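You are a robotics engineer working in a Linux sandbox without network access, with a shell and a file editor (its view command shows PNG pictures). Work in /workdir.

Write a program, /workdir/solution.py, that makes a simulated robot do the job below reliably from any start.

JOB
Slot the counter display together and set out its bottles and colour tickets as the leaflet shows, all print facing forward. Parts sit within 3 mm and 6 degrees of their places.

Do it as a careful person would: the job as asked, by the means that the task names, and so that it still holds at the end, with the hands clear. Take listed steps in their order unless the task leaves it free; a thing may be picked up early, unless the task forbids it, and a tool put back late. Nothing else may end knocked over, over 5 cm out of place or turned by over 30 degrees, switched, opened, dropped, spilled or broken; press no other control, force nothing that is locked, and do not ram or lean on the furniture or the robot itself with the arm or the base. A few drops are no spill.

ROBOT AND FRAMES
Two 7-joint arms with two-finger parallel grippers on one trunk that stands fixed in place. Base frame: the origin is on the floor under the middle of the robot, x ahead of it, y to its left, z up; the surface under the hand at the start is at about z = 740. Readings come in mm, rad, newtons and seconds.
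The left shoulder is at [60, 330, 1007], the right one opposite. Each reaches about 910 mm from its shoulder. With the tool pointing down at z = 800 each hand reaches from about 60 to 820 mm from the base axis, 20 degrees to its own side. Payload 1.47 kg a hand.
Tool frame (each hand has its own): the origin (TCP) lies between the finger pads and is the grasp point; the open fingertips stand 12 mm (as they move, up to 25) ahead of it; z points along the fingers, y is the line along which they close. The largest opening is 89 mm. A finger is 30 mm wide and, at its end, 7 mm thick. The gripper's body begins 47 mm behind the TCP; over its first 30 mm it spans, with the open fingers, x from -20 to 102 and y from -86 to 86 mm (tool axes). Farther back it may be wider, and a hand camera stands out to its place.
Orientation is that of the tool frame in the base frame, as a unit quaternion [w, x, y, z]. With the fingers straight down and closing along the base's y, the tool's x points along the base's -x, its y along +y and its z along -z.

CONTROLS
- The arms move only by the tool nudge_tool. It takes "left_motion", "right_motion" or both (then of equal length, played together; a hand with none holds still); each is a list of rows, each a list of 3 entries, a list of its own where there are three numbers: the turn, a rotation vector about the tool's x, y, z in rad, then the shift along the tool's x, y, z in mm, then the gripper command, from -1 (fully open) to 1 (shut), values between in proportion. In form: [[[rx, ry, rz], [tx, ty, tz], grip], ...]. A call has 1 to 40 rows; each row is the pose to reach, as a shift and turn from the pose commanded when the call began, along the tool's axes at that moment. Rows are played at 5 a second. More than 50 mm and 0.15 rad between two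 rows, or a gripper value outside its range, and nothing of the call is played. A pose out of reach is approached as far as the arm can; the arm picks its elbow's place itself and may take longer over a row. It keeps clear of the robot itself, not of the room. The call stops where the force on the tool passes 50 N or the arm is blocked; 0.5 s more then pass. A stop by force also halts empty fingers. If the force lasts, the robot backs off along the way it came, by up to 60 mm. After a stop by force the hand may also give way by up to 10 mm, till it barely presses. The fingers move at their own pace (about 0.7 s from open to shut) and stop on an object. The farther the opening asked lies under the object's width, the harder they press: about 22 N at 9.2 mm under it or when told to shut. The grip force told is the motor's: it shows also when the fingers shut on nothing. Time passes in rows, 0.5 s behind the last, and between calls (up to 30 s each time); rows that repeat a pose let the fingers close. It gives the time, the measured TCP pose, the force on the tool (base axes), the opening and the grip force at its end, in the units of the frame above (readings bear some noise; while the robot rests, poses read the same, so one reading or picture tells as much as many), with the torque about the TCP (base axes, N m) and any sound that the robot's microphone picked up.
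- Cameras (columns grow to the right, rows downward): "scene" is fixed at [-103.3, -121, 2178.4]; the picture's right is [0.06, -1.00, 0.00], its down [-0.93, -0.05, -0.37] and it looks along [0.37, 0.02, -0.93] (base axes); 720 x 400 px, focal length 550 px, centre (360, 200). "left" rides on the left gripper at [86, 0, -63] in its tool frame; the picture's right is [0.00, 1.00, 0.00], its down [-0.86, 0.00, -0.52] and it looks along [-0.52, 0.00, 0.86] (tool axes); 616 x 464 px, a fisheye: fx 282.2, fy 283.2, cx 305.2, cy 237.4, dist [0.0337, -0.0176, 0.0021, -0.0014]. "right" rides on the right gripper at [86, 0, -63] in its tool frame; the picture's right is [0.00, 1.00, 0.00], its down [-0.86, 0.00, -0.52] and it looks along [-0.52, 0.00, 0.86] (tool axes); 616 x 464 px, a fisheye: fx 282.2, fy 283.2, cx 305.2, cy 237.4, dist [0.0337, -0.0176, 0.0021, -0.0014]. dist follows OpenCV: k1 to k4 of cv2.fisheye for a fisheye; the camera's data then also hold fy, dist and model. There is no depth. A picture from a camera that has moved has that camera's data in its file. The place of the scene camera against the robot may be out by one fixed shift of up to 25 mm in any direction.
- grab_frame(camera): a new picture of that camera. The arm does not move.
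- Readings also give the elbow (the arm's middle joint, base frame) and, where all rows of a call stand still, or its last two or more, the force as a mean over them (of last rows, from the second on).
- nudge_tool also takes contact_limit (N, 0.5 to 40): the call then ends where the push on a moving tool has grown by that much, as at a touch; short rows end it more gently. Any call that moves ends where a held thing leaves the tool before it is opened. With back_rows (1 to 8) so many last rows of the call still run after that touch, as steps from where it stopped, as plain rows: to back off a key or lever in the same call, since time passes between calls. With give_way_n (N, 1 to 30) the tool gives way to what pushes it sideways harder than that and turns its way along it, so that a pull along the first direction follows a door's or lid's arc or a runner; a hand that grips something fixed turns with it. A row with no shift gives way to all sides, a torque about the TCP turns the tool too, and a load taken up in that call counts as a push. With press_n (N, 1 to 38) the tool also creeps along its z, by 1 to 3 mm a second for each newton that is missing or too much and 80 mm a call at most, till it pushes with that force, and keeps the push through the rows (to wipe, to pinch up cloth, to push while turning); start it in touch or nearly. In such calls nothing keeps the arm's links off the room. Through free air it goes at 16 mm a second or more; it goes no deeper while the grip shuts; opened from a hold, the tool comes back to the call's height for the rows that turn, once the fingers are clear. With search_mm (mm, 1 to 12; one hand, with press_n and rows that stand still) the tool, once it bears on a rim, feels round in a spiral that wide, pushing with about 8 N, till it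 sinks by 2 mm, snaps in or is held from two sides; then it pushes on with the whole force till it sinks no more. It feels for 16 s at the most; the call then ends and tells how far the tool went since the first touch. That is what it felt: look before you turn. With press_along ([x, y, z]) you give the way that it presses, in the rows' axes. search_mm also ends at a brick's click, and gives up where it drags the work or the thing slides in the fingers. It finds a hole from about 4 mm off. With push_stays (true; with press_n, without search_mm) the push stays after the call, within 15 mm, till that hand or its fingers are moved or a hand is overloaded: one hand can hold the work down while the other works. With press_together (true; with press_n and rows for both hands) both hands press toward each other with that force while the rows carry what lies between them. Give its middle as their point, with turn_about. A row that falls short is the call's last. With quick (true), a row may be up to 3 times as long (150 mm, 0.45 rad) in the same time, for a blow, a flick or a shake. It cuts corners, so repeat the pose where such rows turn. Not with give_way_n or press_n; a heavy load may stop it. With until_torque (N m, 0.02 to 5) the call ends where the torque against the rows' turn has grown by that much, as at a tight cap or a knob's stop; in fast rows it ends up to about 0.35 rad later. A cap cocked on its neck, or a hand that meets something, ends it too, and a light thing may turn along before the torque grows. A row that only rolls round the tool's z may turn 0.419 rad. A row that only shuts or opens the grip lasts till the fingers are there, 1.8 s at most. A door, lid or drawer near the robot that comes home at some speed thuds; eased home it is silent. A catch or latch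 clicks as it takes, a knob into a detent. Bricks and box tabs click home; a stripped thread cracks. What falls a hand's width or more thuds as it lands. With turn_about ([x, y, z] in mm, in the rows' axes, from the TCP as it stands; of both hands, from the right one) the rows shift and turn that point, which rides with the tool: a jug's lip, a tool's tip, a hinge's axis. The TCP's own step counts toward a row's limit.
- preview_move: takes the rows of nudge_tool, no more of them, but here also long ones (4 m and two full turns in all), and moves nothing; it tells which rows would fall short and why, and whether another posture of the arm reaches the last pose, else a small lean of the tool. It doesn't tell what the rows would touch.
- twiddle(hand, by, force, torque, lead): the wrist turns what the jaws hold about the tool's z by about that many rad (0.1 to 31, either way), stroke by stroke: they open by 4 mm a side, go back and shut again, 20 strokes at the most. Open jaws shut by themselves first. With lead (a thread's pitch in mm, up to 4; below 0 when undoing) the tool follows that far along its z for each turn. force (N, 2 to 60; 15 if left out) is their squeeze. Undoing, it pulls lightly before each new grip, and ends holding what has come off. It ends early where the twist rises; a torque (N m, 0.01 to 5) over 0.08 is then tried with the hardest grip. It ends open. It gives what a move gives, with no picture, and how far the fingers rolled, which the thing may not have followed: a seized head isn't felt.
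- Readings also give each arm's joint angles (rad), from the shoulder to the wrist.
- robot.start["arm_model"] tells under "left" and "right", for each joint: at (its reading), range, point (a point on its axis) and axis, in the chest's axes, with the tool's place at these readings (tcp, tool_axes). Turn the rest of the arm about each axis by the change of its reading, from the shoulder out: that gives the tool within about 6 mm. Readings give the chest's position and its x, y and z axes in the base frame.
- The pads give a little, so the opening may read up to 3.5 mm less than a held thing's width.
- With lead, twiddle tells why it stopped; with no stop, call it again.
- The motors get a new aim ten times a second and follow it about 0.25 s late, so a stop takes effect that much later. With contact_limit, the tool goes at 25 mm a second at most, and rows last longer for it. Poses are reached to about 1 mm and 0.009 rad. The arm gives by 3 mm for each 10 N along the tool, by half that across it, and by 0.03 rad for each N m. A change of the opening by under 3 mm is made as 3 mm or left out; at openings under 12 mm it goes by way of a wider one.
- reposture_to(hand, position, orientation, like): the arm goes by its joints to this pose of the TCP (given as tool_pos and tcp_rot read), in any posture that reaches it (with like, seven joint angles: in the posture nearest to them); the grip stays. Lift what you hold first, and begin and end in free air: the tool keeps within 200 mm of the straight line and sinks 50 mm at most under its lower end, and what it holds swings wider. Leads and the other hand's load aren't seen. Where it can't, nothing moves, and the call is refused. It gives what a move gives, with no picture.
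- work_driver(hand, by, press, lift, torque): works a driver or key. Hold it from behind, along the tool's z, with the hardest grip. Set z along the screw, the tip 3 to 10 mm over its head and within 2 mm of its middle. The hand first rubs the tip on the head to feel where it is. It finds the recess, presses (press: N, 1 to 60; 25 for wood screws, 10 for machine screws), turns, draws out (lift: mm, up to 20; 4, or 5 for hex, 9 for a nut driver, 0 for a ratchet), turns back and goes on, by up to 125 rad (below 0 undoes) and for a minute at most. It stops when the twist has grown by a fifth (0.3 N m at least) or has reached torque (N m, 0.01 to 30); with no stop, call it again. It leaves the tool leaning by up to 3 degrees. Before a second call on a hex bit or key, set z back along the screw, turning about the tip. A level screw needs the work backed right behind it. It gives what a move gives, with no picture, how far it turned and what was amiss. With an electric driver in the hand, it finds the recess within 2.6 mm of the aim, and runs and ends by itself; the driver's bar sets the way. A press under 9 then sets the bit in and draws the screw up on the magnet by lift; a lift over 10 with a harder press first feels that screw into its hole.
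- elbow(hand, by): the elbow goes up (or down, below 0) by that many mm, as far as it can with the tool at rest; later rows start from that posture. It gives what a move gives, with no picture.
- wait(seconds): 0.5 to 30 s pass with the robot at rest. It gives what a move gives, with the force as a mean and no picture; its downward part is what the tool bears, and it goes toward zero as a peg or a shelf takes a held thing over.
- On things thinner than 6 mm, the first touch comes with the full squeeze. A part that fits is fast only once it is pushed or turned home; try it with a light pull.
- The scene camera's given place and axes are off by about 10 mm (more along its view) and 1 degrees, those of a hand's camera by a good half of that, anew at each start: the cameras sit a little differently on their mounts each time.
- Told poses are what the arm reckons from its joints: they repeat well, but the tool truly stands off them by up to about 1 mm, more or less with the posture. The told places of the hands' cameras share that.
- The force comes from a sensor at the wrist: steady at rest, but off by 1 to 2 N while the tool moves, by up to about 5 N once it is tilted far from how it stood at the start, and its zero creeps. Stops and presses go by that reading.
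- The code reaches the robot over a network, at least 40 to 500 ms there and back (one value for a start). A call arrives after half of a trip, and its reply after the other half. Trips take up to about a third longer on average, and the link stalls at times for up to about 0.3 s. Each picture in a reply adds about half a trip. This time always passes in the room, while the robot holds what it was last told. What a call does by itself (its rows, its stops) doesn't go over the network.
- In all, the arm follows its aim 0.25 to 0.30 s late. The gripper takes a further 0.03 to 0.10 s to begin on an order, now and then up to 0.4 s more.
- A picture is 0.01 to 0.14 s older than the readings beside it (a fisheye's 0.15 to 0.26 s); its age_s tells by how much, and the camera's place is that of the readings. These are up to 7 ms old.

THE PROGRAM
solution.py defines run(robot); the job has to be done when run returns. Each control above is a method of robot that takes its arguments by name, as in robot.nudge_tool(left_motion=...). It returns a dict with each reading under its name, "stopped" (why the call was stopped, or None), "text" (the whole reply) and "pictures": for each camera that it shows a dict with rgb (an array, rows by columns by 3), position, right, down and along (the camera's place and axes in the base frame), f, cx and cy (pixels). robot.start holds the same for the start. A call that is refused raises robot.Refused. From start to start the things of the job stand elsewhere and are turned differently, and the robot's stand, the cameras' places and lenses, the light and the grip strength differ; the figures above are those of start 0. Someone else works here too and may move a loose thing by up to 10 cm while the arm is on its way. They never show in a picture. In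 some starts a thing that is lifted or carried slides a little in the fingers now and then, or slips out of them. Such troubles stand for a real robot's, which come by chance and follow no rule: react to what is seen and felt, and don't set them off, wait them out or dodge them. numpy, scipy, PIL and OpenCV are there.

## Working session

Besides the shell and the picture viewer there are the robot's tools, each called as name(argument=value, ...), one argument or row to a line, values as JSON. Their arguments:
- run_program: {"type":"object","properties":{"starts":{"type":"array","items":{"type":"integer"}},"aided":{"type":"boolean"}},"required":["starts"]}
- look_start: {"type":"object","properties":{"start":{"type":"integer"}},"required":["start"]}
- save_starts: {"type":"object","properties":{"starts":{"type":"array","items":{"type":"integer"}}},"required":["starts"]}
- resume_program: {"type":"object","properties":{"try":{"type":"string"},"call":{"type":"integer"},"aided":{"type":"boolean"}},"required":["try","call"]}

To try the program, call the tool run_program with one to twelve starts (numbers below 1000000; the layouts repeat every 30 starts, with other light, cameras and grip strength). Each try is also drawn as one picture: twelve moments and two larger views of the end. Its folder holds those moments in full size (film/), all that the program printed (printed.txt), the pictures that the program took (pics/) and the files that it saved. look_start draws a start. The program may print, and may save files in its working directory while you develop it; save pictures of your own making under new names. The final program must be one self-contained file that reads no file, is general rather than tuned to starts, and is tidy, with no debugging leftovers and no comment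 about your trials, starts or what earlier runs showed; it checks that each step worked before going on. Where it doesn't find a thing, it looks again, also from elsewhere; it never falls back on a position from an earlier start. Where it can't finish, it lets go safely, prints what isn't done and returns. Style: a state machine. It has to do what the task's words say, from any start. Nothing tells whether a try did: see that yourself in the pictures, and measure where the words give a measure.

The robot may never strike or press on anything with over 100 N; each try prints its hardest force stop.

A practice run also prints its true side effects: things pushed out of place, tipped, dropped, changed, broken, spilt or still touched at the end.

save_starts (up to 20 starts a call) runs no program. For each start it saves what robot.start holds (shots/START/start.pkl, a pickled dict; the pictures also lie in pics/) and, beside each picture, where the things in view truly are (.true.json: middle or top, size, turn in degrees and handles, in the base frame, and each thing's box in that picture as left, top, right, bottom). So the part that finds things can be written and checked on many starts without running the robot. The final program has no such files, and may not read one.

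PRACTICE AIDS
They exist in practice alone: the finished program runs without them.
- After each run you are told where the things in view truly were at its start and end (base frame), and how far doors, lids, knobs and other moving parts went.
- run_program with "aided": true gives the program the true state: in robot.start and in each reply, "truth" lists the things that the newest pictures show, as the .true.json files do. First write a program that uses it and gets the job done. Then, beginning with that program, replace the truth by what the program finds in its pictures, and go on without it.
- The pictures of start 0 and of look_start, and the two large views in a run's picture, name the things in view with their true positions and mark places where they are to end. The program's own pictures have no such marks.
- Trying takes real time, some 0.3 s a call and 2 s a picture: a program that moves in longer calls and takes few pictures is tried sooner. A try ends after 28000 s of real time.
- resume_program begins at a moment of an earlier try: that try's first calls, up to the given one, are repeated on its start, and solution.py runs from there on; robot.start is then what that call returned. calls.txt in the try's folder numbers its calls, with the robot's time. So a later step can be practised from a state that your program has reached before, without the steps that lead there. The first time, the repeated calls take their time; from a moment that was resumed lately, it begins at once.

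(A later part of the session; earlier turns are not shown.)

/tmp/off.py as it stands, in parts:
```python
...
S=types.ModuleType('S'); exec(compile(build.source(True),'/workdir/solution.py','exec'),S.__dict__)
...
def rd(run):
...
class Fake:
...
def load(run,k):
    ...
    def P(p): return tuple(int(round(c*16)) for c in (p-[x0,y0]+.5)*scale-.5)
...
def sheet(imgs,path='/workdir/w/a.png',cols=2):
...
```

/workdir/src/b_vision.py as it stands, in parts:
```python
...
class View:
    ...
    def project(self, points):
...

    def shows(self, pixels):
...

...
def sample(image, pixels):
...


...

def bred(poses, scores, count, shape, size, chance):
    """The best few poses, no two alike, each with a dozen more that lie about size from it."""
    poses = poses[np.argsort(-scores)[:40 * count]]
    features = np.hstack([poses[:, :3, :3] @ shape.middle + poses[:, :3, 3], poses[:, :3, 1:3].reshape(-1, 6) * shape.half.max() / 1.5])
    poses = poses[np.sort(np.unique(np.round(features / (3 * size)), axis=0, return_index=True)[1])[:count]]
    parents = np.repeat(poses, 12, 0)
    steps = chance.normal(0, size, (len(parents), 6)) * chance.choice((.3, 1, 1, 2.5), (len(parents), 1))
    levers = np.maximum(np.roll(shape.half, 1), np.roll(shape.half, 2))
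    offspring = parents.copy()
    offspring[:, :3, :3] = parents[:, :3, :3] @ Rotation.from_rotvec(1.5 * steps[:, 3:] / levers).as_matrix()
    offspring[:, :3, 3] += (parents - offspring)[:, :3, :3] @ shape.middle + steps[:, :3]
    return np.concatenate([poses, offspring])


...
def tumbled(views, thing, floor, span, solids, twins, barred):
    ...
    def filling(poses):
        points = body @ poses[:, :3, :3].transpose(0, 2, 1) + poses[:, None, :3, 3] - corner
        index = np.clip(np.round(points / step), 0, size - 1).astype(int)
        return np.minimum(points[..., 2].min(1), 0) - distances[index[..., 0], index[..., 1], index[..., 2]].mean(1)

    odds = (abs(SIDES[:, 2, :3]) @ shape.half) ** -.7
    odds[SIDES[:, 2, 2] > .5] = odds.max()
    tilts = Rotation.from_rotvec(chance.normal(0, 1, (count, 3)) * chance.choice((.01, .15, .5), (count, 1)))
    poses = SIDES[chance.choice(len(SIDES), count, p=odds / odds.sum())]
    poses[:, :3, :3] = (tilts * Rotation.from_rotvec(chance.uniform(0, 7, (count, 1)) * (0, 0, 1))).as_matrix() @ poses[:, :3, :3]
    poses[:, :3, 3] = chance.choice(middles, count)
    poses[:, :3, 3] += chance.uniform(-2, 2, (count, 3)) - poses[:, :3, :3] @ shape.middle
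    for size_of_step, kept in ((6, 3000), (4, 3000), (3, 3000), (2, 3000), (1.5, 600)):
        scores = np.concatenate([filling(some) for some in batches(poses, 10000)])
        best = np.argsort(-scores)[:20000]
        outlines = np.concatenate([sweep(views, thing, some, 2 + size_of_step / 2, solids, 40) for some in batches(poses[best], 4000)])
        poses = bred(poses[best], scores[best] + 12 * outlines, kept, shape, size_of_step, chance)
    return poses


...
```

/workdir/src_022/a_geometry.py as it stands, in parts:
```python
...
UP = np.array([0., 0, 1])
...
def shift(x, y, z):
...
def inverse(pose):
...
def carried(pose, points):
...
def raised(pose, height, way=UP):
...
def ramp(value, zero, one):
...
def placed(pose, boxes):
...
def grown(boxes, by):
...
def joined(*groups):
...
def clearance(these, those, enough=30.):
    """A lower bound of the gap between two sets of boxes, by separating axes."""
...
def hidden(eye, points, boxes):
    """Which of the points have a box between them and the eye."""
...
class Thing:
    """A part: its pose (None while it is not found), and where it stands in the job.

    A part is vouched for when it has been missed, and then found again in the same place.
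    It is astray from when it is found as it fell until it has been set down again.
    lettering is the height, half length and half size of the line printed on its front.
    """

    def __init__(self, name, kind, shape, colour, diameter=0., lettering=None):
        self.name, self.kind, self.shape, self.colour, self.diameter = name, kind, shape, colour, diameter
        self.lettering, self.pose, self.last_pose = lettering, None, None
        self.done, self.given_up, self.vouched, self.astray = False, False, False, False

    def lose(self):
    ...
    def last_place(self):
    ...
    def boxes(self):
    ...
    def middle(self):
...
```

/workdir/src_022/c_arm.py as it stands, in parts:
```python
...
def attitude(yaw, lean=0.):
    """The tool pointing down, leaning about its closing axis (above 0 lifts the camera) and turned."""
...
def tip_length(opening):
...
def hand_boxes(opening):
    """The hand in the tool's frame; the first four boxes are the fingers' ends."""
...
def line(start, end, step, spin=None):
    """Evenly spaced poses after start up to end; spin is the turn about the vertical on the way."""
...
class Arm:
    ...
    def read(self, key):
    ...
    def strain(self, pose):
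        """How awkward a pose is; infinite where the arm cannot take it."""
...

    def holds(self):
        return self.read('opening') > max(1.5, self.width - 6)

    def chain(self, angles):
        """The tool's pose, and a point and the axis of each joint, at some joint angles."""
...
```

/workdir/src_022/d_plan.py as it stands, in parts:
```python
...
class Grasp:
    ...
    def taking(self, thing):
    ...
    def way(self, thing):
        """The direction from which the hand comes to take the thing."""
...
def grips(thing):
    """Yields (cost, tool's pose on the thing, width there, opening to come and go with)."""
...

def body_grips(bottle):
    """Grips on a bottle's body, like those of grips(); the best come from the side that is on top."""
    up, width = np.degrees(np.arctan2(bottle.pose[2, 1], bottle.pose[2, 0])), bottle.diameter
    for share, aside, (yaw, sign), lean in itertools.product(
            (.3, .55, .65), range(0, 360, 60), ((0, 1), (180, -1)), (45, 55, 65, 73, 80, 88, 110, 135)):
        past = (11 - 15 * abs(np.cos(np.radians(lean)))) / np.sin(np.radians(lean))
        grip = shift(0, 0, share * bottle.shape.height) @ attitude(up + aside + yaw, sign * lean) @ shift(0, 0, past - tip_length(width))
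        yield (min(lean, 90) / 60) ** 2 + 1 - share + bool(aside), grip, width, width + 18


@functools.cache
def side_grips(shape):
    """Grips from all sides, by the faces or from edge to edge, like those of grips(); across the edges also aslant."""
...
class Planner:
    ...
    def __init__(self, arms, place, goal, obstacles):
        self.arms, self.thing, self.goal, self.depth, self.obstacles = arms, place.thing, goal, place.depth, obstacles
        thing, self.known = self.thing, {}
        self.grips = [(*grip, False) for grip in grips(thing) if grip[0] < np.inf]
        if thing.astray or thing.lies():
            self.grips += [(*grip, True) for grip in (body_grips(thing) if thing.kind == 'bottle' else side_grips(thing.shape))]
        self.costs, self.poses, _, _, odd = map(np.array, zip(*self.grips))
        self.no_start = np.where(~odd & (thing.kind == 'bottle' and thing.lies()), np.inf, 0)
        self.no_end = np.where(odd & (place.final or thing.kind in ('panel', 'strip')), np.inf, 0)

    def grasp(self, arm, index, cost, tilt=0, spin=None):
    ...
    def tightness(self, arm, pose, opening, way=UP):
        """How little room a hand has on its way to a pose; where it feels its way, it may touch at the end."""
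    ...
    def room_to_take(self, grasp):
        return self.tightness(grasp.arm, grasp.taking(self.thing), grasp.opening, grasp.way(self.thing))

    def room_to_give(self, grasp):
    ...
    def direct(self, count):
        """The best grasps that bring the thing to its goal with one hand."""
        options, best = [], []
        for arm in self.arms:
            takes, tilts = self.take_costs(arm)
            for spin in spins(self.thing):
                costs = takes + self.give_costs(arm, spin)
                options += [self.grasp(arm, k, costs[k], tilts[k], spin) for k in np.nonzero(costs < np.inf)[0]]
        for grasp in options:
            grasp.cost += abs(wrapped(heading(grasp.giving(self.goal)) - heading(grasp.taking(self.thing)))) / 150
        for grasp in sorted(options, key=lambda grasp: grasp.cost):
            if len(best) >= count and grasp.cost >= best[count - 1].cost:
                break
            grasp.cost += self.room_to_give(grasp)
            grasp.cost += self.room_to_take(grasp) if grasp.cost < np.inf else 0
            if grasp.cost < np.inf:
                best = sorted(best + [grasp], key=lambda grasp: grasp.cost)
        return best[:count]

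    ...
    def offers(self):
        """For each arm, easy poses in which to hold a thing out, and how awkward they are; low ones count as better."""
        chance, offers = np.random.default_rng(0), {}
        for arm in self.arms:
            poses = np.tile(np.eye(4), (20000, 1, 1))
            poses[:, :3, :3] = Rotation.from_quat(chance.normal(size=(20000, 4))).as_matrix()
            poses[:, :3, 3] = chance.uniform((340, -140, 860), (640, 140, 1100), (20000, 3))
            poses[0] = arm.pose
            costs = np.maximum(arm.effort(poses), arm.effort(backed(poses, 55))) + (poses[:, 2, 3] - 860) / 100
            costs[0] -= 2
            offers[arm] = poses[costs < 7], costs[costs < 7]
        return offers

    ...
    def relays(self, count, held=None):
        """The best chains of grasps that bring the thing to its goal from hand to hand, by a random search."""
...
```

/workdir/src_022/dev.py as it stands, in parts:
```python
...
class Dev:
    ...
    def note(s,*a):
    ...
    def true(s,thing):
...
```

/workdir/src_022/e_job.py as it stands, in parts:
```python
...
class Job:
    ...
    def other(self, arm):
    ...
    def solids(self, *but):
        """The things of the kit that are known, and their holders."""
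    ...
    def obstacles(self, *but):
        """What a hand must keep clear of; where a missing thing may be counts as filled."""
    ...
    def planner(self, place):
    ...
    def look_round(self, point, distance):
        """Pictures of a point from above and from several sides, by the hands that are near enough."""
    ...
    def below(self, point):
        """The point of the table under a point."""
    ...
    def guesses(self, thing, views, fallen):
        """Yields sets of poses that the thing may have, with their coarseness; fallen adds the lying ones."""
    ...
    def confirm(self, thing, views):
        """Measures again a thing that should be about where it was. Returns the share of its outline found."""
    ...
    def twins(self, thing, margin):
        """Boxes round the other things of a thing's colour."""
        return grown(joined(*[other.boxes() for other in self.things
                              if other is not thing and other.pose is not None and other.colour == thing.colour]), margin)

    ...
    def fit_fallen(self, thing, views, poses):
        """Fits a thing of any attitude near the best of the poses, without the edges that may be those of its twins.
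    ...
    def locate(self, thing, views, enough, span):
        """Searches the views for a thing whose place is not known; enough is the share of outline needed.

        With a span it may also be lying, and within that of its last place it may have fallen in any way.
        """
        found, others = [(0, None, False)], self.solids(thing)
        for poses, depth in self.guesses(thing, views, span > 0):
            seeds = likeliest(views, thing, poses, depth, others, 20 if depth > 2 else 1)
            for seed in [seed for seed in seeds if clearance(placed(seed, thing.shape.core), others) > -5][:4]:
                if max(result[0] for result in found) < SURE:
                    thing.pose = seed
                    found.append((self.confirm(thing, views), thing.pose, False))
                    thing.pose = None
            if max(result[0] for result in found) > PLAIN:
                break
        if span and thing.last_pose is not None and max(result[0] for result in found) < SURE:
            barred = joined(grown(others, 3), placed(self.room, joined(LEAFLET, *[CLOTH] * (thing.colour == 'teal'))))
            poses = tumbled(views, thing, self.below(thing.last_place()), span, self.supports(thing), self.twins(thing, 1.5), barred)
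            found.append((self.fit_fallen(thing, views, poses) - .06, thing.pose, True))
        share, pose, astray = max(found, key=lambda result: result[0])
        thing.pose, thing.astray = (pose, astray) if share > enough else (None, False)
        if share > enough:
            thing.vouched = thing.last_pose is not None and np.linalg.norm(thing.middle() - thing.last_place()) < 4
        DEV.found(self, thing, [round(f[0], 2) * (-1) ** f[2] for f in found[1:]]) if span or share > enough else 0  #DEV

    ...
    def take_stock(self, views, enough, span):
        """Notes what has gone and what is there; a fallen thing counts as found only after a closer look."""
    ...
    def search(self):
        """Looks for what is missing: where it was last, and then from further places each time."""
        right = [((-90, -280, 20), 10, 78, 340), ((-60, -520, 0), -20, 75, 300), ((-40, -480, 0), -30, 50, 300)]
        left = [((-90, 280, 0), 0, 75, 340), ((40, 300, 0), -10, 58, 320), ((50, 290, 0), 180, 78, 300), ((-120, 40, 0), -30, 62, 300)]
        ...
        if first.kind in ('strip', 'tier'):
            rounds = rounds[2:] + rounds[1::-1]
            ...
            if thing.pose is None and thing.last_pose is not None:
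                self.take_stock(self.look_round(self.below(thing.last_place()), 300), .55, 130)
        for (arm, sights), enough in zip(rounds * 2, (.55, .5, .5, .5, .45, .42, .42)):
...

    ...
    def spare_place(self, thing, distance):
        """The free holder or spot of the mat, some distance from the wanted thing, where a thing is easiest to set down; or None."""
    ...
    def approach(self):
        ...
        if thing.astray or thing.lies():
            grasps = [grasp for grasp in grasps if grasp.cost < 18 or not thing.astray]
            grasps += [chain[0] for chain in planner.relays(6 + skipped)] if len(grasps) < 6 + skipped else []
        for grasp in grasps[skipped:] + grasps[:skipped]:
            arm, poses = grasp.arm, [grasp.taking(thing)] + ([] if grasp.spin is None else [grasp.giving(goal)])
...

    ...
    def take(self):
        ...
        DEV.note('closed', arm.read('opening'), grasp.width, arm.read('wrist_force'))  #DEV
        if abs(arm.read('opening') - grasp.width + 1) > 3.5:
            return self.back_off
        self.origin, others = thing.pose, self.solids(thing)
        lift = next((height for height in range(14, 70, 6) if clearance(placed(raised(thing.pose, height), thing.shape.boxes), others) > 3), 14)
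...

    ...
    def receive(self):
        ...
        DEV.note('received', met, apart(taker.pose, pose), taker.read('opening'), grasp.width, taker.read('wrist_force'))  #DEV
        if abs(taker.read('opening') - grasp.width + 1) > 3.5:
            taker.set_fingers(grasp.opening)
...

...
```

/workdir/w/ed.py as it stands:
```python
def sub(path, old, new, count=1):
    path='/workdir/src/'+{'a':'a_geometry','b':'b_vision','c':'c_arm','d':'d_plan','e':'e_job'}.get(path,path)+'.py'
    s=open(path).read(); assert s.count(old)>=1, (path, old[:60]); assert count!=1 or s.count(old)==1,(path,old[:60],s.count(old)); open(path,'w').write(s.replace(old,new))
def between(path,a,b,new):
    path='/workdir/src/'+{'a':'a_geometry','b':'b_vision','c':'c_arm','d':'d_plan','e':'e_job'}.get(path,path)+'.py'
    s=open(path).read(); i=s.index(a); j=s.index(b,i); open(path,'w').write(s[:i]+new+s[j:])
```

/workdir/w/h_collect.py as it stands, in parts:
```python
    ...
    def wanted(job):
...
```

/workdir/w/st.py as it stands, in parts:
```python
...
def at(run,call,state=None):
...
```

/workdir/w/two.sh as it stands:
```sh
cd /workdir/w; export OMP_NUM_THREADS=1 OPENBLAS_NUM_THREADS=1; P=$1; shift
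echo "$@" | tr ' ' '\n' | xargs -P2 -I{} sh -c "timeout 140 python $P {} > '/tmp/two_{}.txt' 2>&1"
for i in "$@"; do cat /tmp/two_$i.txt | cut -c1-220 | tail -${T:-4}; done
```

View /workdir/w/a.png

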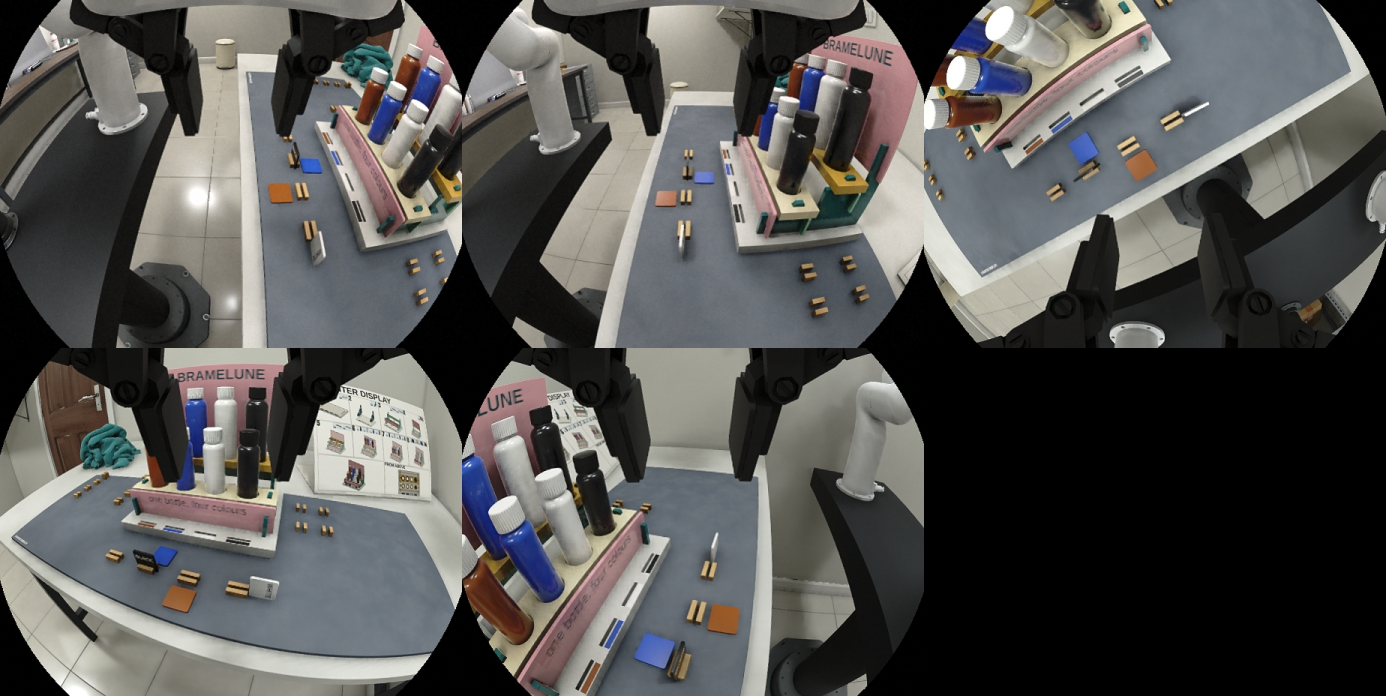

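```bash
cd /workdir/w; cat > e3.py <<'E'
from ed import *
sub('b','''        return np.minimum(points[..., 2].min(1), 0) - distances[index[..., 0], index[..., 1], index[..., 2]].mean(1)
''','''        lowest = points[..., 2].min(1)
        return np.minimum(lowest, 0) - .7 * ramp(lowest, 12, 24) - distances[index[..., 0], index[..., 1], index[..., 2]].mean(1)
''')
sub('e','''        return grown(joined(*[other.boxes() for other in self.things
''','''        return grown(joined(*[other.boxes() for other in [self.base, *self.things]
''')
E
python e3.py; T=2 bash two.sh t6.py 022_126:76 022_128:101 022_135:86 022_126:81 022_126:83 022_125:19;  python t8.py 022_125:20 "frame((809,386,805))@turn('y',44.5)@shift(0,0,-80)"
```

```text
022_126:76 5 found white ticket [0.29, 0.28, 0.46, -0.42] None 15 s
022_128:101 5 found white ticket [0.2, 0.34, 0.41, -0.83] [-172.7  -98.4  -17.1] r[ 2.1  1.1 -0. ]  16 s
022_135:86 5 found white ticket [0.26, 0.25, -0.84] [-146.5  -75.7  -17.4] r[ 0.6 -1.7  0.2]  14 s
022_126:81 3 found white ticket [0.31, 0.36, 0.69, 0.06] [-160.9 -105.4  -18. ] r[ 0.  -0.3 -2. ]  1 s
022_126:83 5 found white ticket [0.24, 0.31, 0.58, -0.48] [-160.9 -102.1  -17.7] r[-0.  -1.8 -0.7]  15 s
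022_125:19 3 found header sign [0.34, -0.82] [ 67.2 290.1 -15.6] r[-0.1 46.3 -0.1]  9 s
fit at truth (np.float64(188.0), 246) 0.7401574803149606 [ 67.02 290.38 -16.56] last [ 82.87 290.44 161.68]
7800 near 0 min d 5.121455745646238
possible 0.7933333333333333 filled 0.33666666666666667 within 0.9558457954290013 9.02853012084961
5 sweep true 0.4622505471241056 best [0.35 0.35 0.36]
3 sweep true 0.47796084903178104 best [0.3  0.3  0.32]
2 sweep true 0.43526064866426045 best [0.28 0.28 0.29]
[((150, 330, 90), 1738), ((180, 330, 90), 1478), ((150, 330, 120), 944), ((180, 360, 90), 753), ((120, 270, 120), 460), ((120, 300, 120), 428), ((150, 300, 120), 337), ((120, 330, 90), 254)]
homed (array([81.05, 65.18, 85.14, 74.2 ]), array([14.95,  2.94, 13.52, 14.6 ]))
```

```bash
cd /workdir/w; python t8.py 022_126:76 "room@shift(-161,-122,-18)"; python t8.py 022_126:83 "room@shift(-161,-122,-18)"
```

```text
fit at truth (np.float64(185.0), 219) 0.8149779735682819 [-162.72 -124.88  -16.67] last [-144.92  -81.7    73.57]
7800 near 0 min d 58.09539391950854
possible 0.9782608695652174 filled 0.9565217391304348 within 0.09939290174566533 0.5994484901428223
5 sweep true 0.5227010079612167 best [0.48 0.48 0.48]
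3 sweep true 0.6636190130506868 best [0.42 0.42 0.43]
2 sweep true 0.6430056874136916 best [0.38 0.39 0.39]
[((-240, -90, 0), 2618), ((-240, -120, 0), 1961), ((-240, -150, 0), 943), ((-240, -180, 0), 923), ((-240, -60, 0), 464), ((-240, -30, 0), 425), ((-240, 0, 0), 392), ((-240, 30, 0), 33)]
homed (array([ 80.08,  80.98, 101.61,  76.05]), array([23.69, 19.74, 21.05, 24.76]))
fit at truth (np.float64(235.5), 258) 0.8853383458646616 [-162.29 -124.18  -16.45] last [-160.93 -105.45   -1.99]
7800 near 0 min d 63.44555138705642
possible 0.9565217391304348 filled 0.9347826086956522 within 0.09363505145858812 0.629458999633789
5 sweep true 0.31430002891668996 best [0.5 0.5 0.5]
3 sweep true 0.6522976839699592 best [0.45 0.45 0.46]
2 sweep true 0.6352418436604854 best [0.41 0.41 0.42]
[((-240, -180, 0), 1567), ((-240, -120, 0), 1342), ((-240, -90, 0), 1276), ((-240, -150, 0), 1124), ((-240, -60, 0), 935), ((-240, -210, 0), 649), ((-240, -30, 0), 587), ((-240, 0, 0), 238)]
homed (array([ 83.91, 134.58,  92.54, 101.06]), array([19.7 , 25.24, 20.19, 19.98]))
```

```bash
cd /workdir/w; cat > e4.py <<'E'
from ed import *
between('b','def bred(','    parents = np.repeat','''def varied(middles, count, quota):
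    """Indices of the first few of the points, but no more than a quota from any one spot while there are others."""
    spots = np.round(middles / 24).astype(np.int64) @ [1, 1 << 12, 1 << 24]
    order, ranks = np.argsort(spots, kind='stable'), np.zeros(len(spots), int)
    ranks[order] = np.arange(len(spots)) - np.searchsorted(spots[order], spots[order])
    return np.argsort(ranks // quota, kind='stable')[:count]


def bred(poses, scores, count, shape, size, chance):
    """The best few poses, no two alike, each with a dozen more that lie about size from it."""
    poses = poses[np.argsort(-scores)[:40 * count]]
    features = np.hstack([poses[:, :3, :3] @ shape.middle + poses[:, :3, 3], poses[:, :3, 1:3].reshape(-1, 6) * shape.half.max() / 1.5])
    distinct = np.sort(np.unique(np.round(features / (3 * size)), axis=0, return_index=True)[1])
    poses = poses[distinct[varied(features[distinct, :3], count, 20 + count // 60)]]
''')
sub('b','''        best = np.argsort(-scores)[:20000]
''','''        best = np.argsort(-scores)[:80000]
        best = best[varied(poses[best, :3, :3] @ shape.middle + poses[best, :3, 3], 20000, 500)]
''')
E
python e4.py; T=2 bash two.sh t6.py 022_126:76 022_128:101 022_135:86  022_126:83 022_125:19 022_125:20
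```

```text
022_126:76 5 found white ticket [0.29, 0.28, 0.46, -0.83] [-161.6 -110.2   -1.7] r[88.4 -1.2 -1.7]  15 s
022_128:101 5 found white ticket [0.2, 0.34, 0.41, -0.81] [-172.8  -99.5  -17.1] r[-1.2  0.8  0.2]  16 s
022_135:86 5 found white ticket [0.26, 0.25, -0.84] [-146.5  -75.6  -17.4] r[ 0.8 -1.7  0.2]  14 s
022_126:83 5 found white ticket [0.24, 0.31, 0.58, -0.87] [-161.8 -110.2   -1.9] r[85.8 -1.1 -1.4]  15 s
022_125:19 3 found header sign [0.34, -0.81] [ 67.1 290.1 -15.5] r[-0.  46.4 -0.1]  9 s
022_125:20 4 found header sign [0.24, -0.67] [ 66.9 290.3 -16.5] r[ 0.1 45.7  0. ]  12 s
```

```bash
cd /workdir/w; sed -n '467,640p' ../runs/022_start128/log.txt | grep -v "print white\|   low" | cut -c1-190 | tail -42; grep "   low" ../runs/022_start128/log.txt | tail -14 | cut -c1-120
```

```text
3835 #1691 == approach black ticket real 7148
3835 #1691 plan black ticket 0 7.3 right [-11.   0.  42.] -1 0 34  lean 14 0
3846 #1694 f109 hover 1 0.51 moved [-0.1 -0.2 -0. ] [ 0.  -1.4 -0. ] [-160.9   31.6  -18.7] r[-0.  -0.6 -1.2] 
3853 #1698 closed 33.9 34 [-0.5, 0.4, 0.6]
3869 #1708 f110 held 2 0.59 moved [0.8 0.  1.1] [0. 0. 0.] 
3913 #1737 f111 inspect 2 0.68 moved [ 0.4 -0.3 -0. ] [0.1 0.1 0.2] [-83.6 -78.3 -12. ] r[0.1 0.1 0.2] 
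3913 #1737 misfit 0.48 0.21
3913 #1737 == approach amber ticket real 7309
3931 #1740 plan amber ticket 0 0.3 left [ 0.  0. 45.] -91 -90 3.0 odd lean 0 0
3936 #1743 f112 hover 1 0.9 moved [ 1.2  0.2 -0.2] [-0.  -0.5  0. ] [-173.3  -33.9  -18. ] r[ 0.  -0.7 -0.6] 
3945 #1747 closed 2.7 3.0 [-0.3, 0.1, 0.8]
3965 #1758 f113 held 2 0.86 moved [-1.  1.  0.] [-0.1 -0.1 -0.3] 
3965 #1758 print amber ticket [None, None, None, None, None, None, None, None]
4016 #1791 TROUBLE the amber ticket does not go in
4016 #1791 == recover amber ticket real 7532
4032 #1799 f114 held 2 0.78 moved [-0.1  0.3  0.1] [-0.   0.  -0.2] 
4032 #1799 print amber ticket [None, None, None, None, None, None, None, None]
4072 #1824 TROUBLE the amber ticket does not go in
4072 #1824 == recover amber ticket real 7692
4085 #1835 f115 held 3 0.74 moved [-0.4  0.3 -0. ] [ 0.   0.1 -0.2] 
4085 #1835 print amber ticket [None, None, None, None, None, None, None, None]
4137 #1868 TROUBLE the amber ticket does not go in
4137 #1868 == recover amber ticket real 7892
4145 #1876 f116 held 2 0.8 moved [ 0.   0.  -0.1] [ 0.1  0.1 -0.2] 
4145 #1876 print amber ticket [None, None, None, None, None, None, None, None]
4188 #1901 TROUBLE the amber ticket does not go in
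4188 #1901 == recover amber ticket real 8046
4206 #1912 f117 held 3 0.85 moved [-0.2 -0.   0.1] [ 0.1  0.  -0.1] 
4206 #1912 print amber ticket [None, None, None, None, None, None, None, None]
4249 #1939 TROUBLE the amber ticket does not go in
4249 #1939 == recover amber ticket real 8241
4262 #1950 f118 held 3 0.84 moved [ 0.  -0.3 -0.3] [ 0.1 -0.2  0.1] 
4262 #1950 print amber ticket [None, None, None, None, None, None, None, None]
4315 #1983 TROUBLE the amber ticket does not go in
4315 #1983 == recover amber ticket real 8475
4323 #1991 f119 held 2 0.84 moved [-0.1  0.1  0.2] [ 0.  -0.1 -0.1] 
4323 #1991 print amber ticket [None, None, None, None, None, None, None, None]
4346 #2006 f120 inspect 2 0.84 moved [-0.1 -1.3 -0.3] [-0.   0.5  0.2] [-160.5  -97.3  -18.3] r[-0.   0.5  0.2] 
4291 #1968   low 0.8 [-0.7  0.  -0. ] MET [-0.7  0.1  4.4] [ 1. -6. -0.]
4292 #1969   low end 0.1
4295 #1971   low 0.8 [-0.6  0.  -0. ] MET [-0.6  0.   4.4] [ 1. -6. -0.]
4296 #1972   low end 0.3
4300 #1974   low 0.8 [-0.6  0.  -0.2] MET [-0.5 -0.6  4.3] [ 5.  7. -3.]
4301 #1975   low end 0.0
4303 #1976   low 3.6 [-2.9  0.  -0. ] MET [-0.9 -0.4  4.3] [-2.  2. -0.]
4304 #1977   low 0.8 [-0.9  0.  -0. ] MET [-0.8 -0.4  4.3] [-2.  2. -0.]
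4306 #1978   low end -0.1
4309 #1980   low 0.8 [0.1 0.  0.2] MET [ 0.1 -0.2  4.2] [ 0. 11.  1.]
4310 #1981   low end 0.1
4315 #1983   low 0.8 [-0.5  0.   0.1] MET [-0.7  0.2  4.6] [-1. -5.  5.]
4336 #1998   low -2.5 [0. 0. 0.]  [ 0.  -0.9 -1.3] [4. 3. 1.]
4338 #1999   low -9 [0. 0. 0.] MET [ 0.  -0.7 -1.3] [7. 3. 1.]
```

```bash
cd /workdir/w; grep -v "   low" ../runs/022_start132/log.txt | cut -c1-200 | tail -62 | grep -v "^.*== recover\|print" | head -50
```

```text
2389 #1234 f85 held 2 0.76 moved [ 0.1 -0.1  0.2] [0.  0.2 0.1] 
2417 #1256 f86 inspect 2 0.84 moved [-0.8 -0.3 -0. ] [ 0.  -0.   0.3] [-161.2  -32.3  -18. ] r[ 0.  -0.   0.3] 
2417 #1256 misfit 0.85 0.29
2417 #1256 == approach amber ticket real 4772
2429 #1264 plan amber ticket 3 4.5 left [-11.   0.  42.] 0 0 34  lean 14 0
2434 #1267 f87 hover 1 0.81 moved [ 0.1 -0.3 -0.3] [ 0.  -0.  -0.2] [-161.1  -32.6  -18.3] r[ 0.1 -0.1  0.1] 
2441 #1271 closed 34.1 34 [1.0, -0.4, -0.7]
2464 #1290 f88 held 3 0.62 moved [ 0.2 -0.1  0.1] [ 0.  -0.2 -0. ] 
2484 #1304 f89 inspect 2 0.8 moved [ 0.2  0.4 -0.2] [-0.1  0.  -0.1] [-83.8  78.4 -12.2] r[-0.1  0.  -0.1] 
2484 #1304 misfit 0.46 0.13
2484 #1304 == approach blue ticket real 4908
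2500 #1312 plan blue ticket 0 0.3 left [ 0.  7. 45.] 90 90 3.0 odd lean 0 0
2505 #1315 f90 hover 1 0.84 moved [-0.3 -0.   0.1] [-0.   0.4  0. ] [-172.6   95.8  -17.7] r[-0.  -0.2  0.1] 
2512 #1319 closed 2.9 3.0 [0.8, -0.3, -0.4]
2528 #1330 f91 held 2 0.85 moved [-0.4  0.5  0.6] [-0.1 -0.1 -0.2] 
2548 #1344 f92 inspect 2 0.81 moved [-0.2  0.5 -0.1] [-0.   0.1  0.2] [-160.6   96.5  -18.1] r[-0.   0.1  0.2] 
2548 #1344 misfit 0.53 0.16
2548 #1344 == approach blue ticket real 5017
2548 #1344 == make_way blue ticket real 5017
2548 #1344 NOTE no grasp blue ticket
2548 #1344 == approach black ticket real 5020
2548 #1344 relay [(3.9), (4.8), (5.4), (5.6), (5.8), (7.2)] l(0.3) w3 [  0. -30.  10.] z[0. 1. 0.]; r(0.6) w3 [ 0. 17. 45.] z[ 0.  0. -1.];
2565 #1345 plan black ticket 0 16.4 left [  0. -33.  19.] 88 90 3.0 odd lean 50 0
2568 #1348 f93 hover 1 0.63 moved [ 2.4 -0.  -0.1] [-0.   0.1 -0.6] [-170.3   44.7   -1.5] r[-90.1   1.   -2.5] 
2576 #1352 closed 2.9 3.0 [1.0, -0.4, -0.3]
2584 #1357 f94 held 1 0.0 moved [-0.  0.  0.] [-0. -0.  0.] 
2584 #1357 TROUBLE the black ticket is not seen in the fingers
2587 #1360 f95 held 1 0.0 moved [-0.  0. -0.] [-0. -0.  0.] 
2619 #1384 TROUBLE the black ticket does not go in
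2625 #1389 f96 held 1 0.0 moved [-0.  0.  0.] [0. 0. 0.] 
2655 #1412 TROUBLE the black ticket does not go in
2661 #1417 f97 held 1 0.0 moved [0. 0. 0.] [-0. -0.  0.] 
2661 #1417 TROUBLE the black ticket is not seen in the fingers
2664 #1420 f98 held 1 0.0 moved [ 0. -0. -0.] [-0.  0. -0.] 
2698 #1444 TROUBLE the black ticket does not go in
2704 #1449 f99 held 1 0.0 moved [0. 0. 0.] [-0.  0.  0.] 
2738 #1473 TROUBLE the black ticket does not go in
2744 #1478 f100 held 1 0.0 moved [-0. -0.  0.] [-0. -0.  0.] 
2744 #1478 TROUBLE the black ticket is not seen in the fingers
2747 #1481 f101 held 1 0.0 moved [0. 0. 0.] [ 0.  0. -0.] 
2783 #1505 TROUBLE the black ticket does not go in
2790 #1511 f102 held 1 0.0 moved [ 0. -0.  0.] [-0. -0. -0.] 
2822 #1534 TROUBLE the black ticket does not go in
2825 #1536 == stop black ticket real 5922
2840 #1542 END ['tall black bottle', 'blue ticket', 'black ticket'] troubles 14 pics 207 real 5940 MB 352
```

```bash
cd /workdir/w; cat > e5.py <<'E'
from ed import *
# looks
sub('e',"self.take_stock(self.look_round(self.below(thing.last_place()), 300), .55, 130)",
 "self.take_stock(self.look_round(self.below(thing.last_place()) + UP * thing.shape.half[2] / 2, 285 + thing.shape.half[2]), .55, 130)")
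# ghosts
sub('a','''        self.lettering, self.pose, self.last_pose = lettering, None, None
''','''        self.lettering, self.pose, self.last_pose, self.mirages = lettering, None, None, []
''')
sub('a','''    lettering is the height''','''    Its mirages are the places where it seemed to be, but the fingers shut on nothing.
    lettering is the height''')
sub('e','''        found, others = [(0, None, False)], self.solids(thing)
        for poses, depth in self.guesses(thing, views, span > 0):
''','''        def note(share, astray):
            if share > 0 and all(np.linalg.norm(thing.middle() - mirage) > 8 for mirage in thing.mirages):
                found.append((share, thing.pose, astray))
            thing.pose = None

        found, others = [(0, None, False)], self.solids(thing)
        for poses, depth in self.guesses(thing, views, span > 0):
''')
sub('e','''                    found.append((self.confirm(thing, views), thing.pose, False))
                    thing.pose = None
''','''                    note(self.confirm(thing, views), False)
''')
sub('e',"found.append((self.fit_fallen(thing, views, poses) - .06, thing.pose, True))","note(self.fit_fallen(thing, views, poses) - .06, True)")
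sub('e','''        if abs(arm.read('opening') - grasp.width + 1) > 3.5:
            return self.back_off
''','''        if arm.read('opening') < 1 and thing.last_pose is not None and not thing.astray:
            thing.mirages.append(thing.middle())
        if not arm.shut_on(grasp.width):
            return self.back_off
''')
sub('e',"if abs(taker.read('opening') - grasp.width + 1) > 3.5:","if not taker.shut_on(grasp.width):")
sub('c','''    def holds(self):
''','''    def shut_on(self, width):
        return max(1.5, width - 4.5) < self.read('opening') < width + 2.5

    def holds(self):
''')
# body grips
between('d','def body_grips','@functools.cache','''def body_grips(bottle):
    """Grips on a bottle's body, like those of grips(); the best come from the side that is on top, and open wide."""
    up, width = np.degrees(np.arctan2(bottle.pose[2, 1], bottle.pose[2, 0])), bottle.diameter
    for share, aside, (yaw, sign), lean, (bite, play) in itertools.product(
            (.16, .35, .55, .65), (0, 20, -20, 60, -60, 120, -120, 180), ((0, 1), (180, -1)), (45, 55, 68, 78, 88, 110, 135), ((11, 18), (8, 9))):
        past = (bite - 15 * abs(np.cos(np.radians(lean)))) / np.sin(np.radians(lean))
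        grip = shift(0, 0, share * bottle.shape.height) @ attitude(up + aside + yaw, sign * lean) @ shift(0, 0, past - tip_length(width))
        if play > 9 or abs(aside) < 60:
            yield (min(lean, 90) / 60) ** 2 + 2 * (.65 - share) + bool(aside) + (18 - play) / 6, grip, width, width + play


''')
sub('d','''        return self.tightness(grasp.arm, grasp.taking(self.thing), grasp.opening, grasp.way(self.thing))
''','''        """The tightness on the way to the thing; with an odd grasp nothing else may come between the fingers."""
        pose = grasp.taking(self.thing)
        cost = self.tightness(grasp.arm, pose, grasp.opening, grasp.way(self.thing))
        if cost < np.inf and grasp.odd and clearance(placed(raised(pose, 4), hand_boxes(grasp.width + 4)[:4]), self.obstacles) < 0:
            return np.inf
        return cost
''')
sub('d','''            grasp.cost += self.room_to_give(grasp)
            grasp.cost += self.room_to_take(grasp) if grasp.cost < np.inf else 0
''','''            grasp.cost += self.room_to_take(grasp)
            grasp.cost += self.room_to_give(grasp) if grasp.cost < np.inf else 0
''')
# hand-over above the table
sub('d','''        thing, self.known = self.thing, {}
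''','''        thing, self.known, self.brink = self.thing, {}, (goal @ inverse(place.seat))[0, 3] - 200
''')
sub('d','''and how awkward they are; low ones count as better."""''','''and how awkward they are; low ones over the table count as better."""''')
sub('d','''            costs[0] -= 2
''','''            costs += 2 * ramp(poses[:, 0, 3], self.brink + 60, self.brink)
            costs[0] -= 2
''')
E
python e5.py; cat > t9.py <<'E'
from st import *
import time
for run,call in (a.split(':') for a in sys.argv[1:]):
    J=at(run,int(call),'approach'); t=J.place.thing; t0=time.time()
    print(t.name,(S.inverse(J.room)@t.pose)[:3,3],t.astray,J.wanted.tries,J.wanted.put_off)
    J.wanted.put_off=0; J.wanted.tries=0
    p=J.spare_place(t,-np.inf); print('spare',p and p.seat[:3,3],round(time.time()-t0),'s')
    for g in J.planner(p).direct(4): print(round(g.cost,1),g.arm.name,g.grip[:3,3].round(),g.opening,g.taking(t)[:3,2])
E
T=8 bash two.sh t9.py 022_128:1181 022_128:1347 022_134:812 022_128:1253
```

```text
small white bottle [-127.3  -60.3   -2.2] False 3 0
spare [-190. -175.  -18.] 29 s
small white bottle [-127.9  -59.3   -2.3] False 9 2
spare [-190.  185.  -18.] 29 s
23.0 left [-20.   0.  56.] 41 [ 0.  -0.7 -0.7]
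23.1 left [-20.   0.  56.] 41 [ 0.  -0.7 -0.7]
23.2 left [-20.   0.  56.] 41 [ 0.  -0.7 -0.7]
23.5 left [-20.   0.  56.] 41 [ 0.  -0.7 -0.7]
small blue bottle [-135.7 -144.    -2.2] False 2 0
spare [-145. -265.  -18.] 57 s
22.9 right [-20.   0.  45.] 41 [-0.1 -0.4 -0.9]
23.1 right [-20.   0.  45.] 41 [-0.1 -0.4 -0.9]
23.1 right [-20.   0.  45.] 41 [-0.1 -0.4 -0.9]
24.3 right [-20.   0.  45.] 41 [-0.1 -0.4 -0.9]
small white bottle [-136.2  -59.8   -2.3] False 5 0
spare [-190. -175.  -18.] 31 s
```

```bash
cd /workdir/w; cat > e6.py <<'E'
from ed import *
sub('e','''            grasps = [grasp for grasp in grasps if grasp.cost < 18 or not thing.astray]
            grasps += [chain[0] for chain in planner.relays(6 + skipped)] if len(grasps) < 6 + skipped else []
''','''            easy, hard = [grasp for grasp in grasps if grasp.cost < 18], [grasp for grasp in grasps if grasp.cost >= 18]
            grasps = easy if len(easy) >= 6 + skipped else easy + [chain[0] for chain in planner.relays(6 + skipped)] + hard * (not thing.astray)
''')
E
python e6.py; cat >> t9.py <<'E'
    for q in (p,J.wanted):
        t0=time.time(); P=J.planner(q); ch=P.relays(3); print([round(P.room_to_take(c[0]),1) for c in ch],round(time.time()-t0),'s')
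E
T=8 bash two.sh t9.py 022_128:1181 022_128:1347 022_134:812 022_128:1253
```

```text
small white bottle [-127.3  -60.3   -2.2] False 3 0
spare [-190. -175.  -18.] 29 s
relay [np.float64(32.5), np.float64(33.3), np.float64(33.8)] r(5.9) w32 [-20.   0.  -3.] z[ 0.7 -0.   0.7]; l(1.3) w26 [ -5.  -1. 114.] z[ 0.4  0.1 -0.9];
[22.3, 22.3, 22.3] 2 s
relay [np.float64(32.2), np.float64(33.4), np.float64(35.5)] r(5.9) w32 [-20.   0.  -3.] z[ 0.7 -0.   0.7]; l(0.2) w26 [ -4.   4. 114.] z[ 0.3 -0.3 -0.9];
[22.3, 22.3, 22.3] 2 s
23.0 left [-20.   0.  56.] 41 [ 0.  -0.7 -0.7]
23.1 left [-20.   0.  56.] 41 [ 0.  -0.7 -0.7]
23.2 left [-20.   0.  56.] 41 [ 0.  -0.7 -0.7]
23.5 left [-20.   0.  56.] 41 [ 0.  -0.7 -0.7]
relay [np.float64(30.8), np.float64(32.4), np.float64(33.7)] r(4.4) w32 [-20.   0.  60.] z[ 0.9 -0.   0.3]; l(0.6) w26 [ -1.  -2. 113.] z[ 0.1  0.2 -1. ];
[22.3, 22.3, 22.3] 2 s
relay [np.float64(24.9), np.float64(30.9), np.float64(32.8)] l(3.6) w32 [-20.   0.  56.] z[ 0.7 -0.  -0.7]; r(2.1) w26 [  5.   1. 114.] z[-0.4 -0.1 -0.9];
[19.4, 22.3, 22.3] 2 s
22.9 right [-20.   0.  45.] 41 [-0.1 -0.4 -0.9]
23.1 right [-20.   0.  45.] 41 [-0.1 -0.4 -0.9]
23.1 right [-20.   0.  45.] 41 [-0.1 -0.4 -0.9]
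24.3 right [-20.   0.  45.] 41 [-0.1 -0.4 -0.9]
relay [np.float64(26.4), np.float64(26.5), np.float64(26.6)] r(5.7) w32 [-19.  -7.   9.] z[0.9 0.3 0.3]; l(4.0) w26 [ -5.   3. 114.] z[ 0.3 -0.2 -0.9];
[15.1, 16.8, 17.7] 4 s
relay [np.float64(22.3), np.float64(24.1), np.float64(26.5)] l(3.5) w32 [-20.   0.  45.] z[ 0.9 -0.  -0.4]; r(0.4) w26 [ -0.  -5. 114.] z[ 0.   0.4 -0.9];
[17.7, 17.7, 15.1] 3 s
small white bottle [-136.2  -59.8   -2.3] False 5 0
spare [-190. -175.  -18.] 29 s
NOTE no relay
[] 2 s
NOTE no relay
[] 2 s
```

```bash
cd /workdir/w; cat > t10.py <<'E'
from st import *
run,call=sys.argv[1].split(':')
J=at(run,int(call),'approach'); t=J.place.thing; P=J.planner(J.wanted); arm=J.right
R=S.inverse(J.room); out=[]
for k,(c,grip,w,o,odd) in enumerate(P.grips):
    pose=t.pose@grip
    if odd and pose[2,2]<-.6 and arm.strain(pose)<np.inf:
        B=arm.boxes(pose,o); g=S.clearance(B,P.obstacles); out.append((g,k))
for g,k in sorted(out)[::-1][:6]:
    c,grip,w,o,odd=P.grips[k]; pose=t.pose@grip; B=arm.boxes(pose,o)
    pr=sorted((S.clearance(B[i:i+1],P.obstacles[j:j+1]),i,j) for i in range(len(B)) for j in range(len(P.obstacles)))[:3]
    print(round(g,1),grip[:3,3].round(),o,pose[:3,2],[(round(a,1),i,S.carried(R,P.obstacles[j,0]).round()) for a,i,j in pr])
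E
python t10.py 022_134:812;  python t10.py 022_128:1181
```

```text
-0.6 [-19.  -7.  -3.] 41 [-0.   0.7 -0.7] [(-0.6, 1, array([-50.,  -4., -22.])), (4.9, 3, array([-50.,  -4., -22.])), (5.0, 1, array([-0., -0., -9.]))]
-0.8 [-19.  -7.   9.] 41 [-0.2  0.4 -0.9] [(-0.8, 3, array([-0., -0., -9.])), (-0.4, 1, array([-50.,  -4., -22.])), (4.2, 1, array([-0., -0., -9.]))]
-0.8 [-19.  -7.   9.] 41 [-0.2  0.4 -0.9] [(-0.8, 2, array([-0., -0., -9.])), (-0.4, 0, array([-50.,  -4., -22.])), (4.2, 0, array([-0., -0., -9.]))]
-1.0 [-19.  -7.  16.] 41 [-0.   0.7 -0.7] [(-1.0, 3, array([-0., -0., -9.])), (-0.6, 1, array([-50.,  -4., -22.])), (0.5, 1, array([-0., -0., -9.]))]
-1.4 [-20.   0.  45.] 41 [-0.1 -0.4 -0.9] [(-1.4, 2, array([-161.,  -97.,   -2.])), (0.1, 1, array([-0., -0., -9.])), (1.3, 3, array([-0., -0., -9.]))]
-1.4 [-20.   0.  45.] 41 [-0.1 -0.4 -0.9] [(-1.4, 3, array([-161.,  -97.,   -2.])), (0.1, 0, array([-0., -0., -9.])), (1.3, 2, array([-0., -0., -9.]))]
0.5 [-16.   0.  71.] 50 [ 0.  -0.2 -1. ] [(0.5, 0, array([-161.,   32.,   -3.])), (0.7, 2, array([-161.,   32.,   -3.])), (1.8, 0, array([-165.,   32.,  -13.]))]
0.5 [-16.   0.  71.] 50 [ 0.  -0.2 -1. ] [(0.5, 1, array([-161.,   32.,   -3.])), (0.7, 3, array([-161.,   32.,   -3.])), (1.8, 1, array([-165.,   32.,  -13.]))]
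0.5 [-14.   0.  68.] 50 [ 0. -0. -1.] [(0.5, 0, array([-161.,   32.,   -3.])), (0.7, 2, array([-161.,   32.,   -3.])), (1.2, 0, array([-165.,   32.,  -13.]))]
0.5 [-14.   0.  68.] 50 [ 0. -0. -1.] [(0.5, 1, array([-161.,   32.,   -3.])), (0.7, 3, array([-161.,   32.,   -3.])), (1.2, 1, array([-165.,   32.,  -13.]))]
-2.4 [-20.   0.  65.] 41 [ 0.1 -0.4 -0.9] [(-2.4, 1, array([-161.,  -32.,   -2.])), (-2.0, 3, array([-161.,  -32.,   -2.])), (-1.9, 3, array([-161.,   32.,   -3.]))]
-2.4 [-20.   0.  65.] 41 [ 0.1 -0.4 -0.9] [(-2.4, 0, array([-161.,  -32.,   -2.])), (-2.0, 2, array([-161.,  -32.,   -2.])), (-1.9, 2, array([-161.,   32.,   -3.]))]
```

```bash
cd /workdir/w; python - <<'E'
import json,glob
for i in range(0,30):
    f=glob.glob(f'/workdir/shots/{i}/pics/*scene.true.json')[0]; j=json.load(open(f)); T=j if isinstance(j,list) else j.get('things',j)
    if i==0: print([t['name'] for t in T])
    p=[t for t in T if 'leaf' in t['name'] or 'card' in t['name'] or 'sheet' in t['name']]
    h=[t for t in T if 'header' in t['name']]
    if p and h: print(i,[round(a-b) for a,b in zip(p[0]['centre'],h[0]['centre'])],p[0].get('size'),p[0].get('turn'))
E
ls /workdir/shots/0/pics
```

```text
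['stepped side panel', 'stepped side panel', 'tall header sign', 'low front sign', 'cross rail', 'cross rail', 'cream display tier', 'small dummy bottle', 'small dummy bottle', 'small dummy bottle', 'small dummy bottle', 'gold display tier', 'tall dummy bottle', 'tall dummy bottle', 'tall dummy bottle', 'tall dummy bottle']
000_left.json
000_left.png
000_left.true.json
000_right.json
000_right.png
000_right.true.json
000_scene.json
000_scene.png
000_scene.true.json
```

```bash
cd /workdir/w; cat > t11.py <<'E'
from off import *
imgs=[]
for run in sys.argv[1:]:
    k=int(os.path.basename(sorted(glob.glob(rd(run)+'/f*_survey.pkl'))[0])[1:4]); J,V,T,d=load(run,k)
    xs,ys=np.arange(300,60,-1.),np.arange(-40,-700,-1.)
    P=S.carried(J.room,np.stack(np.broadcast_arrays(xs[:,None],ys[None],-26.),-1))
    best=None
    for v in V[-4:]:
        px=v.project(P); ok=v.shows(px)&~S.hidden(v.pose[:3,3],P.reshape(-1,3),v.robot_boxes).reshape(P.shape[:2])
        if best is None or ok.mean()>best[0]: best=(ok.mean(),np.clip(S.sample(v.rgb,px)*215,0,255).astype(np.uint8))
    im=np.ascontiguousarray(best[1])
    for x in (140,160,180,200): cv2.line(im,(0,300-x),(660,300-x),(255,0,0) if x==140 else (0,160,0),1)
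    imgs.append(im)
sheet(imgs,cols=2)
E
python t11.py 022_124 022_125 022_126 022_127 022_128 022_129 022_132 022_134
```

```text
(no output)
```

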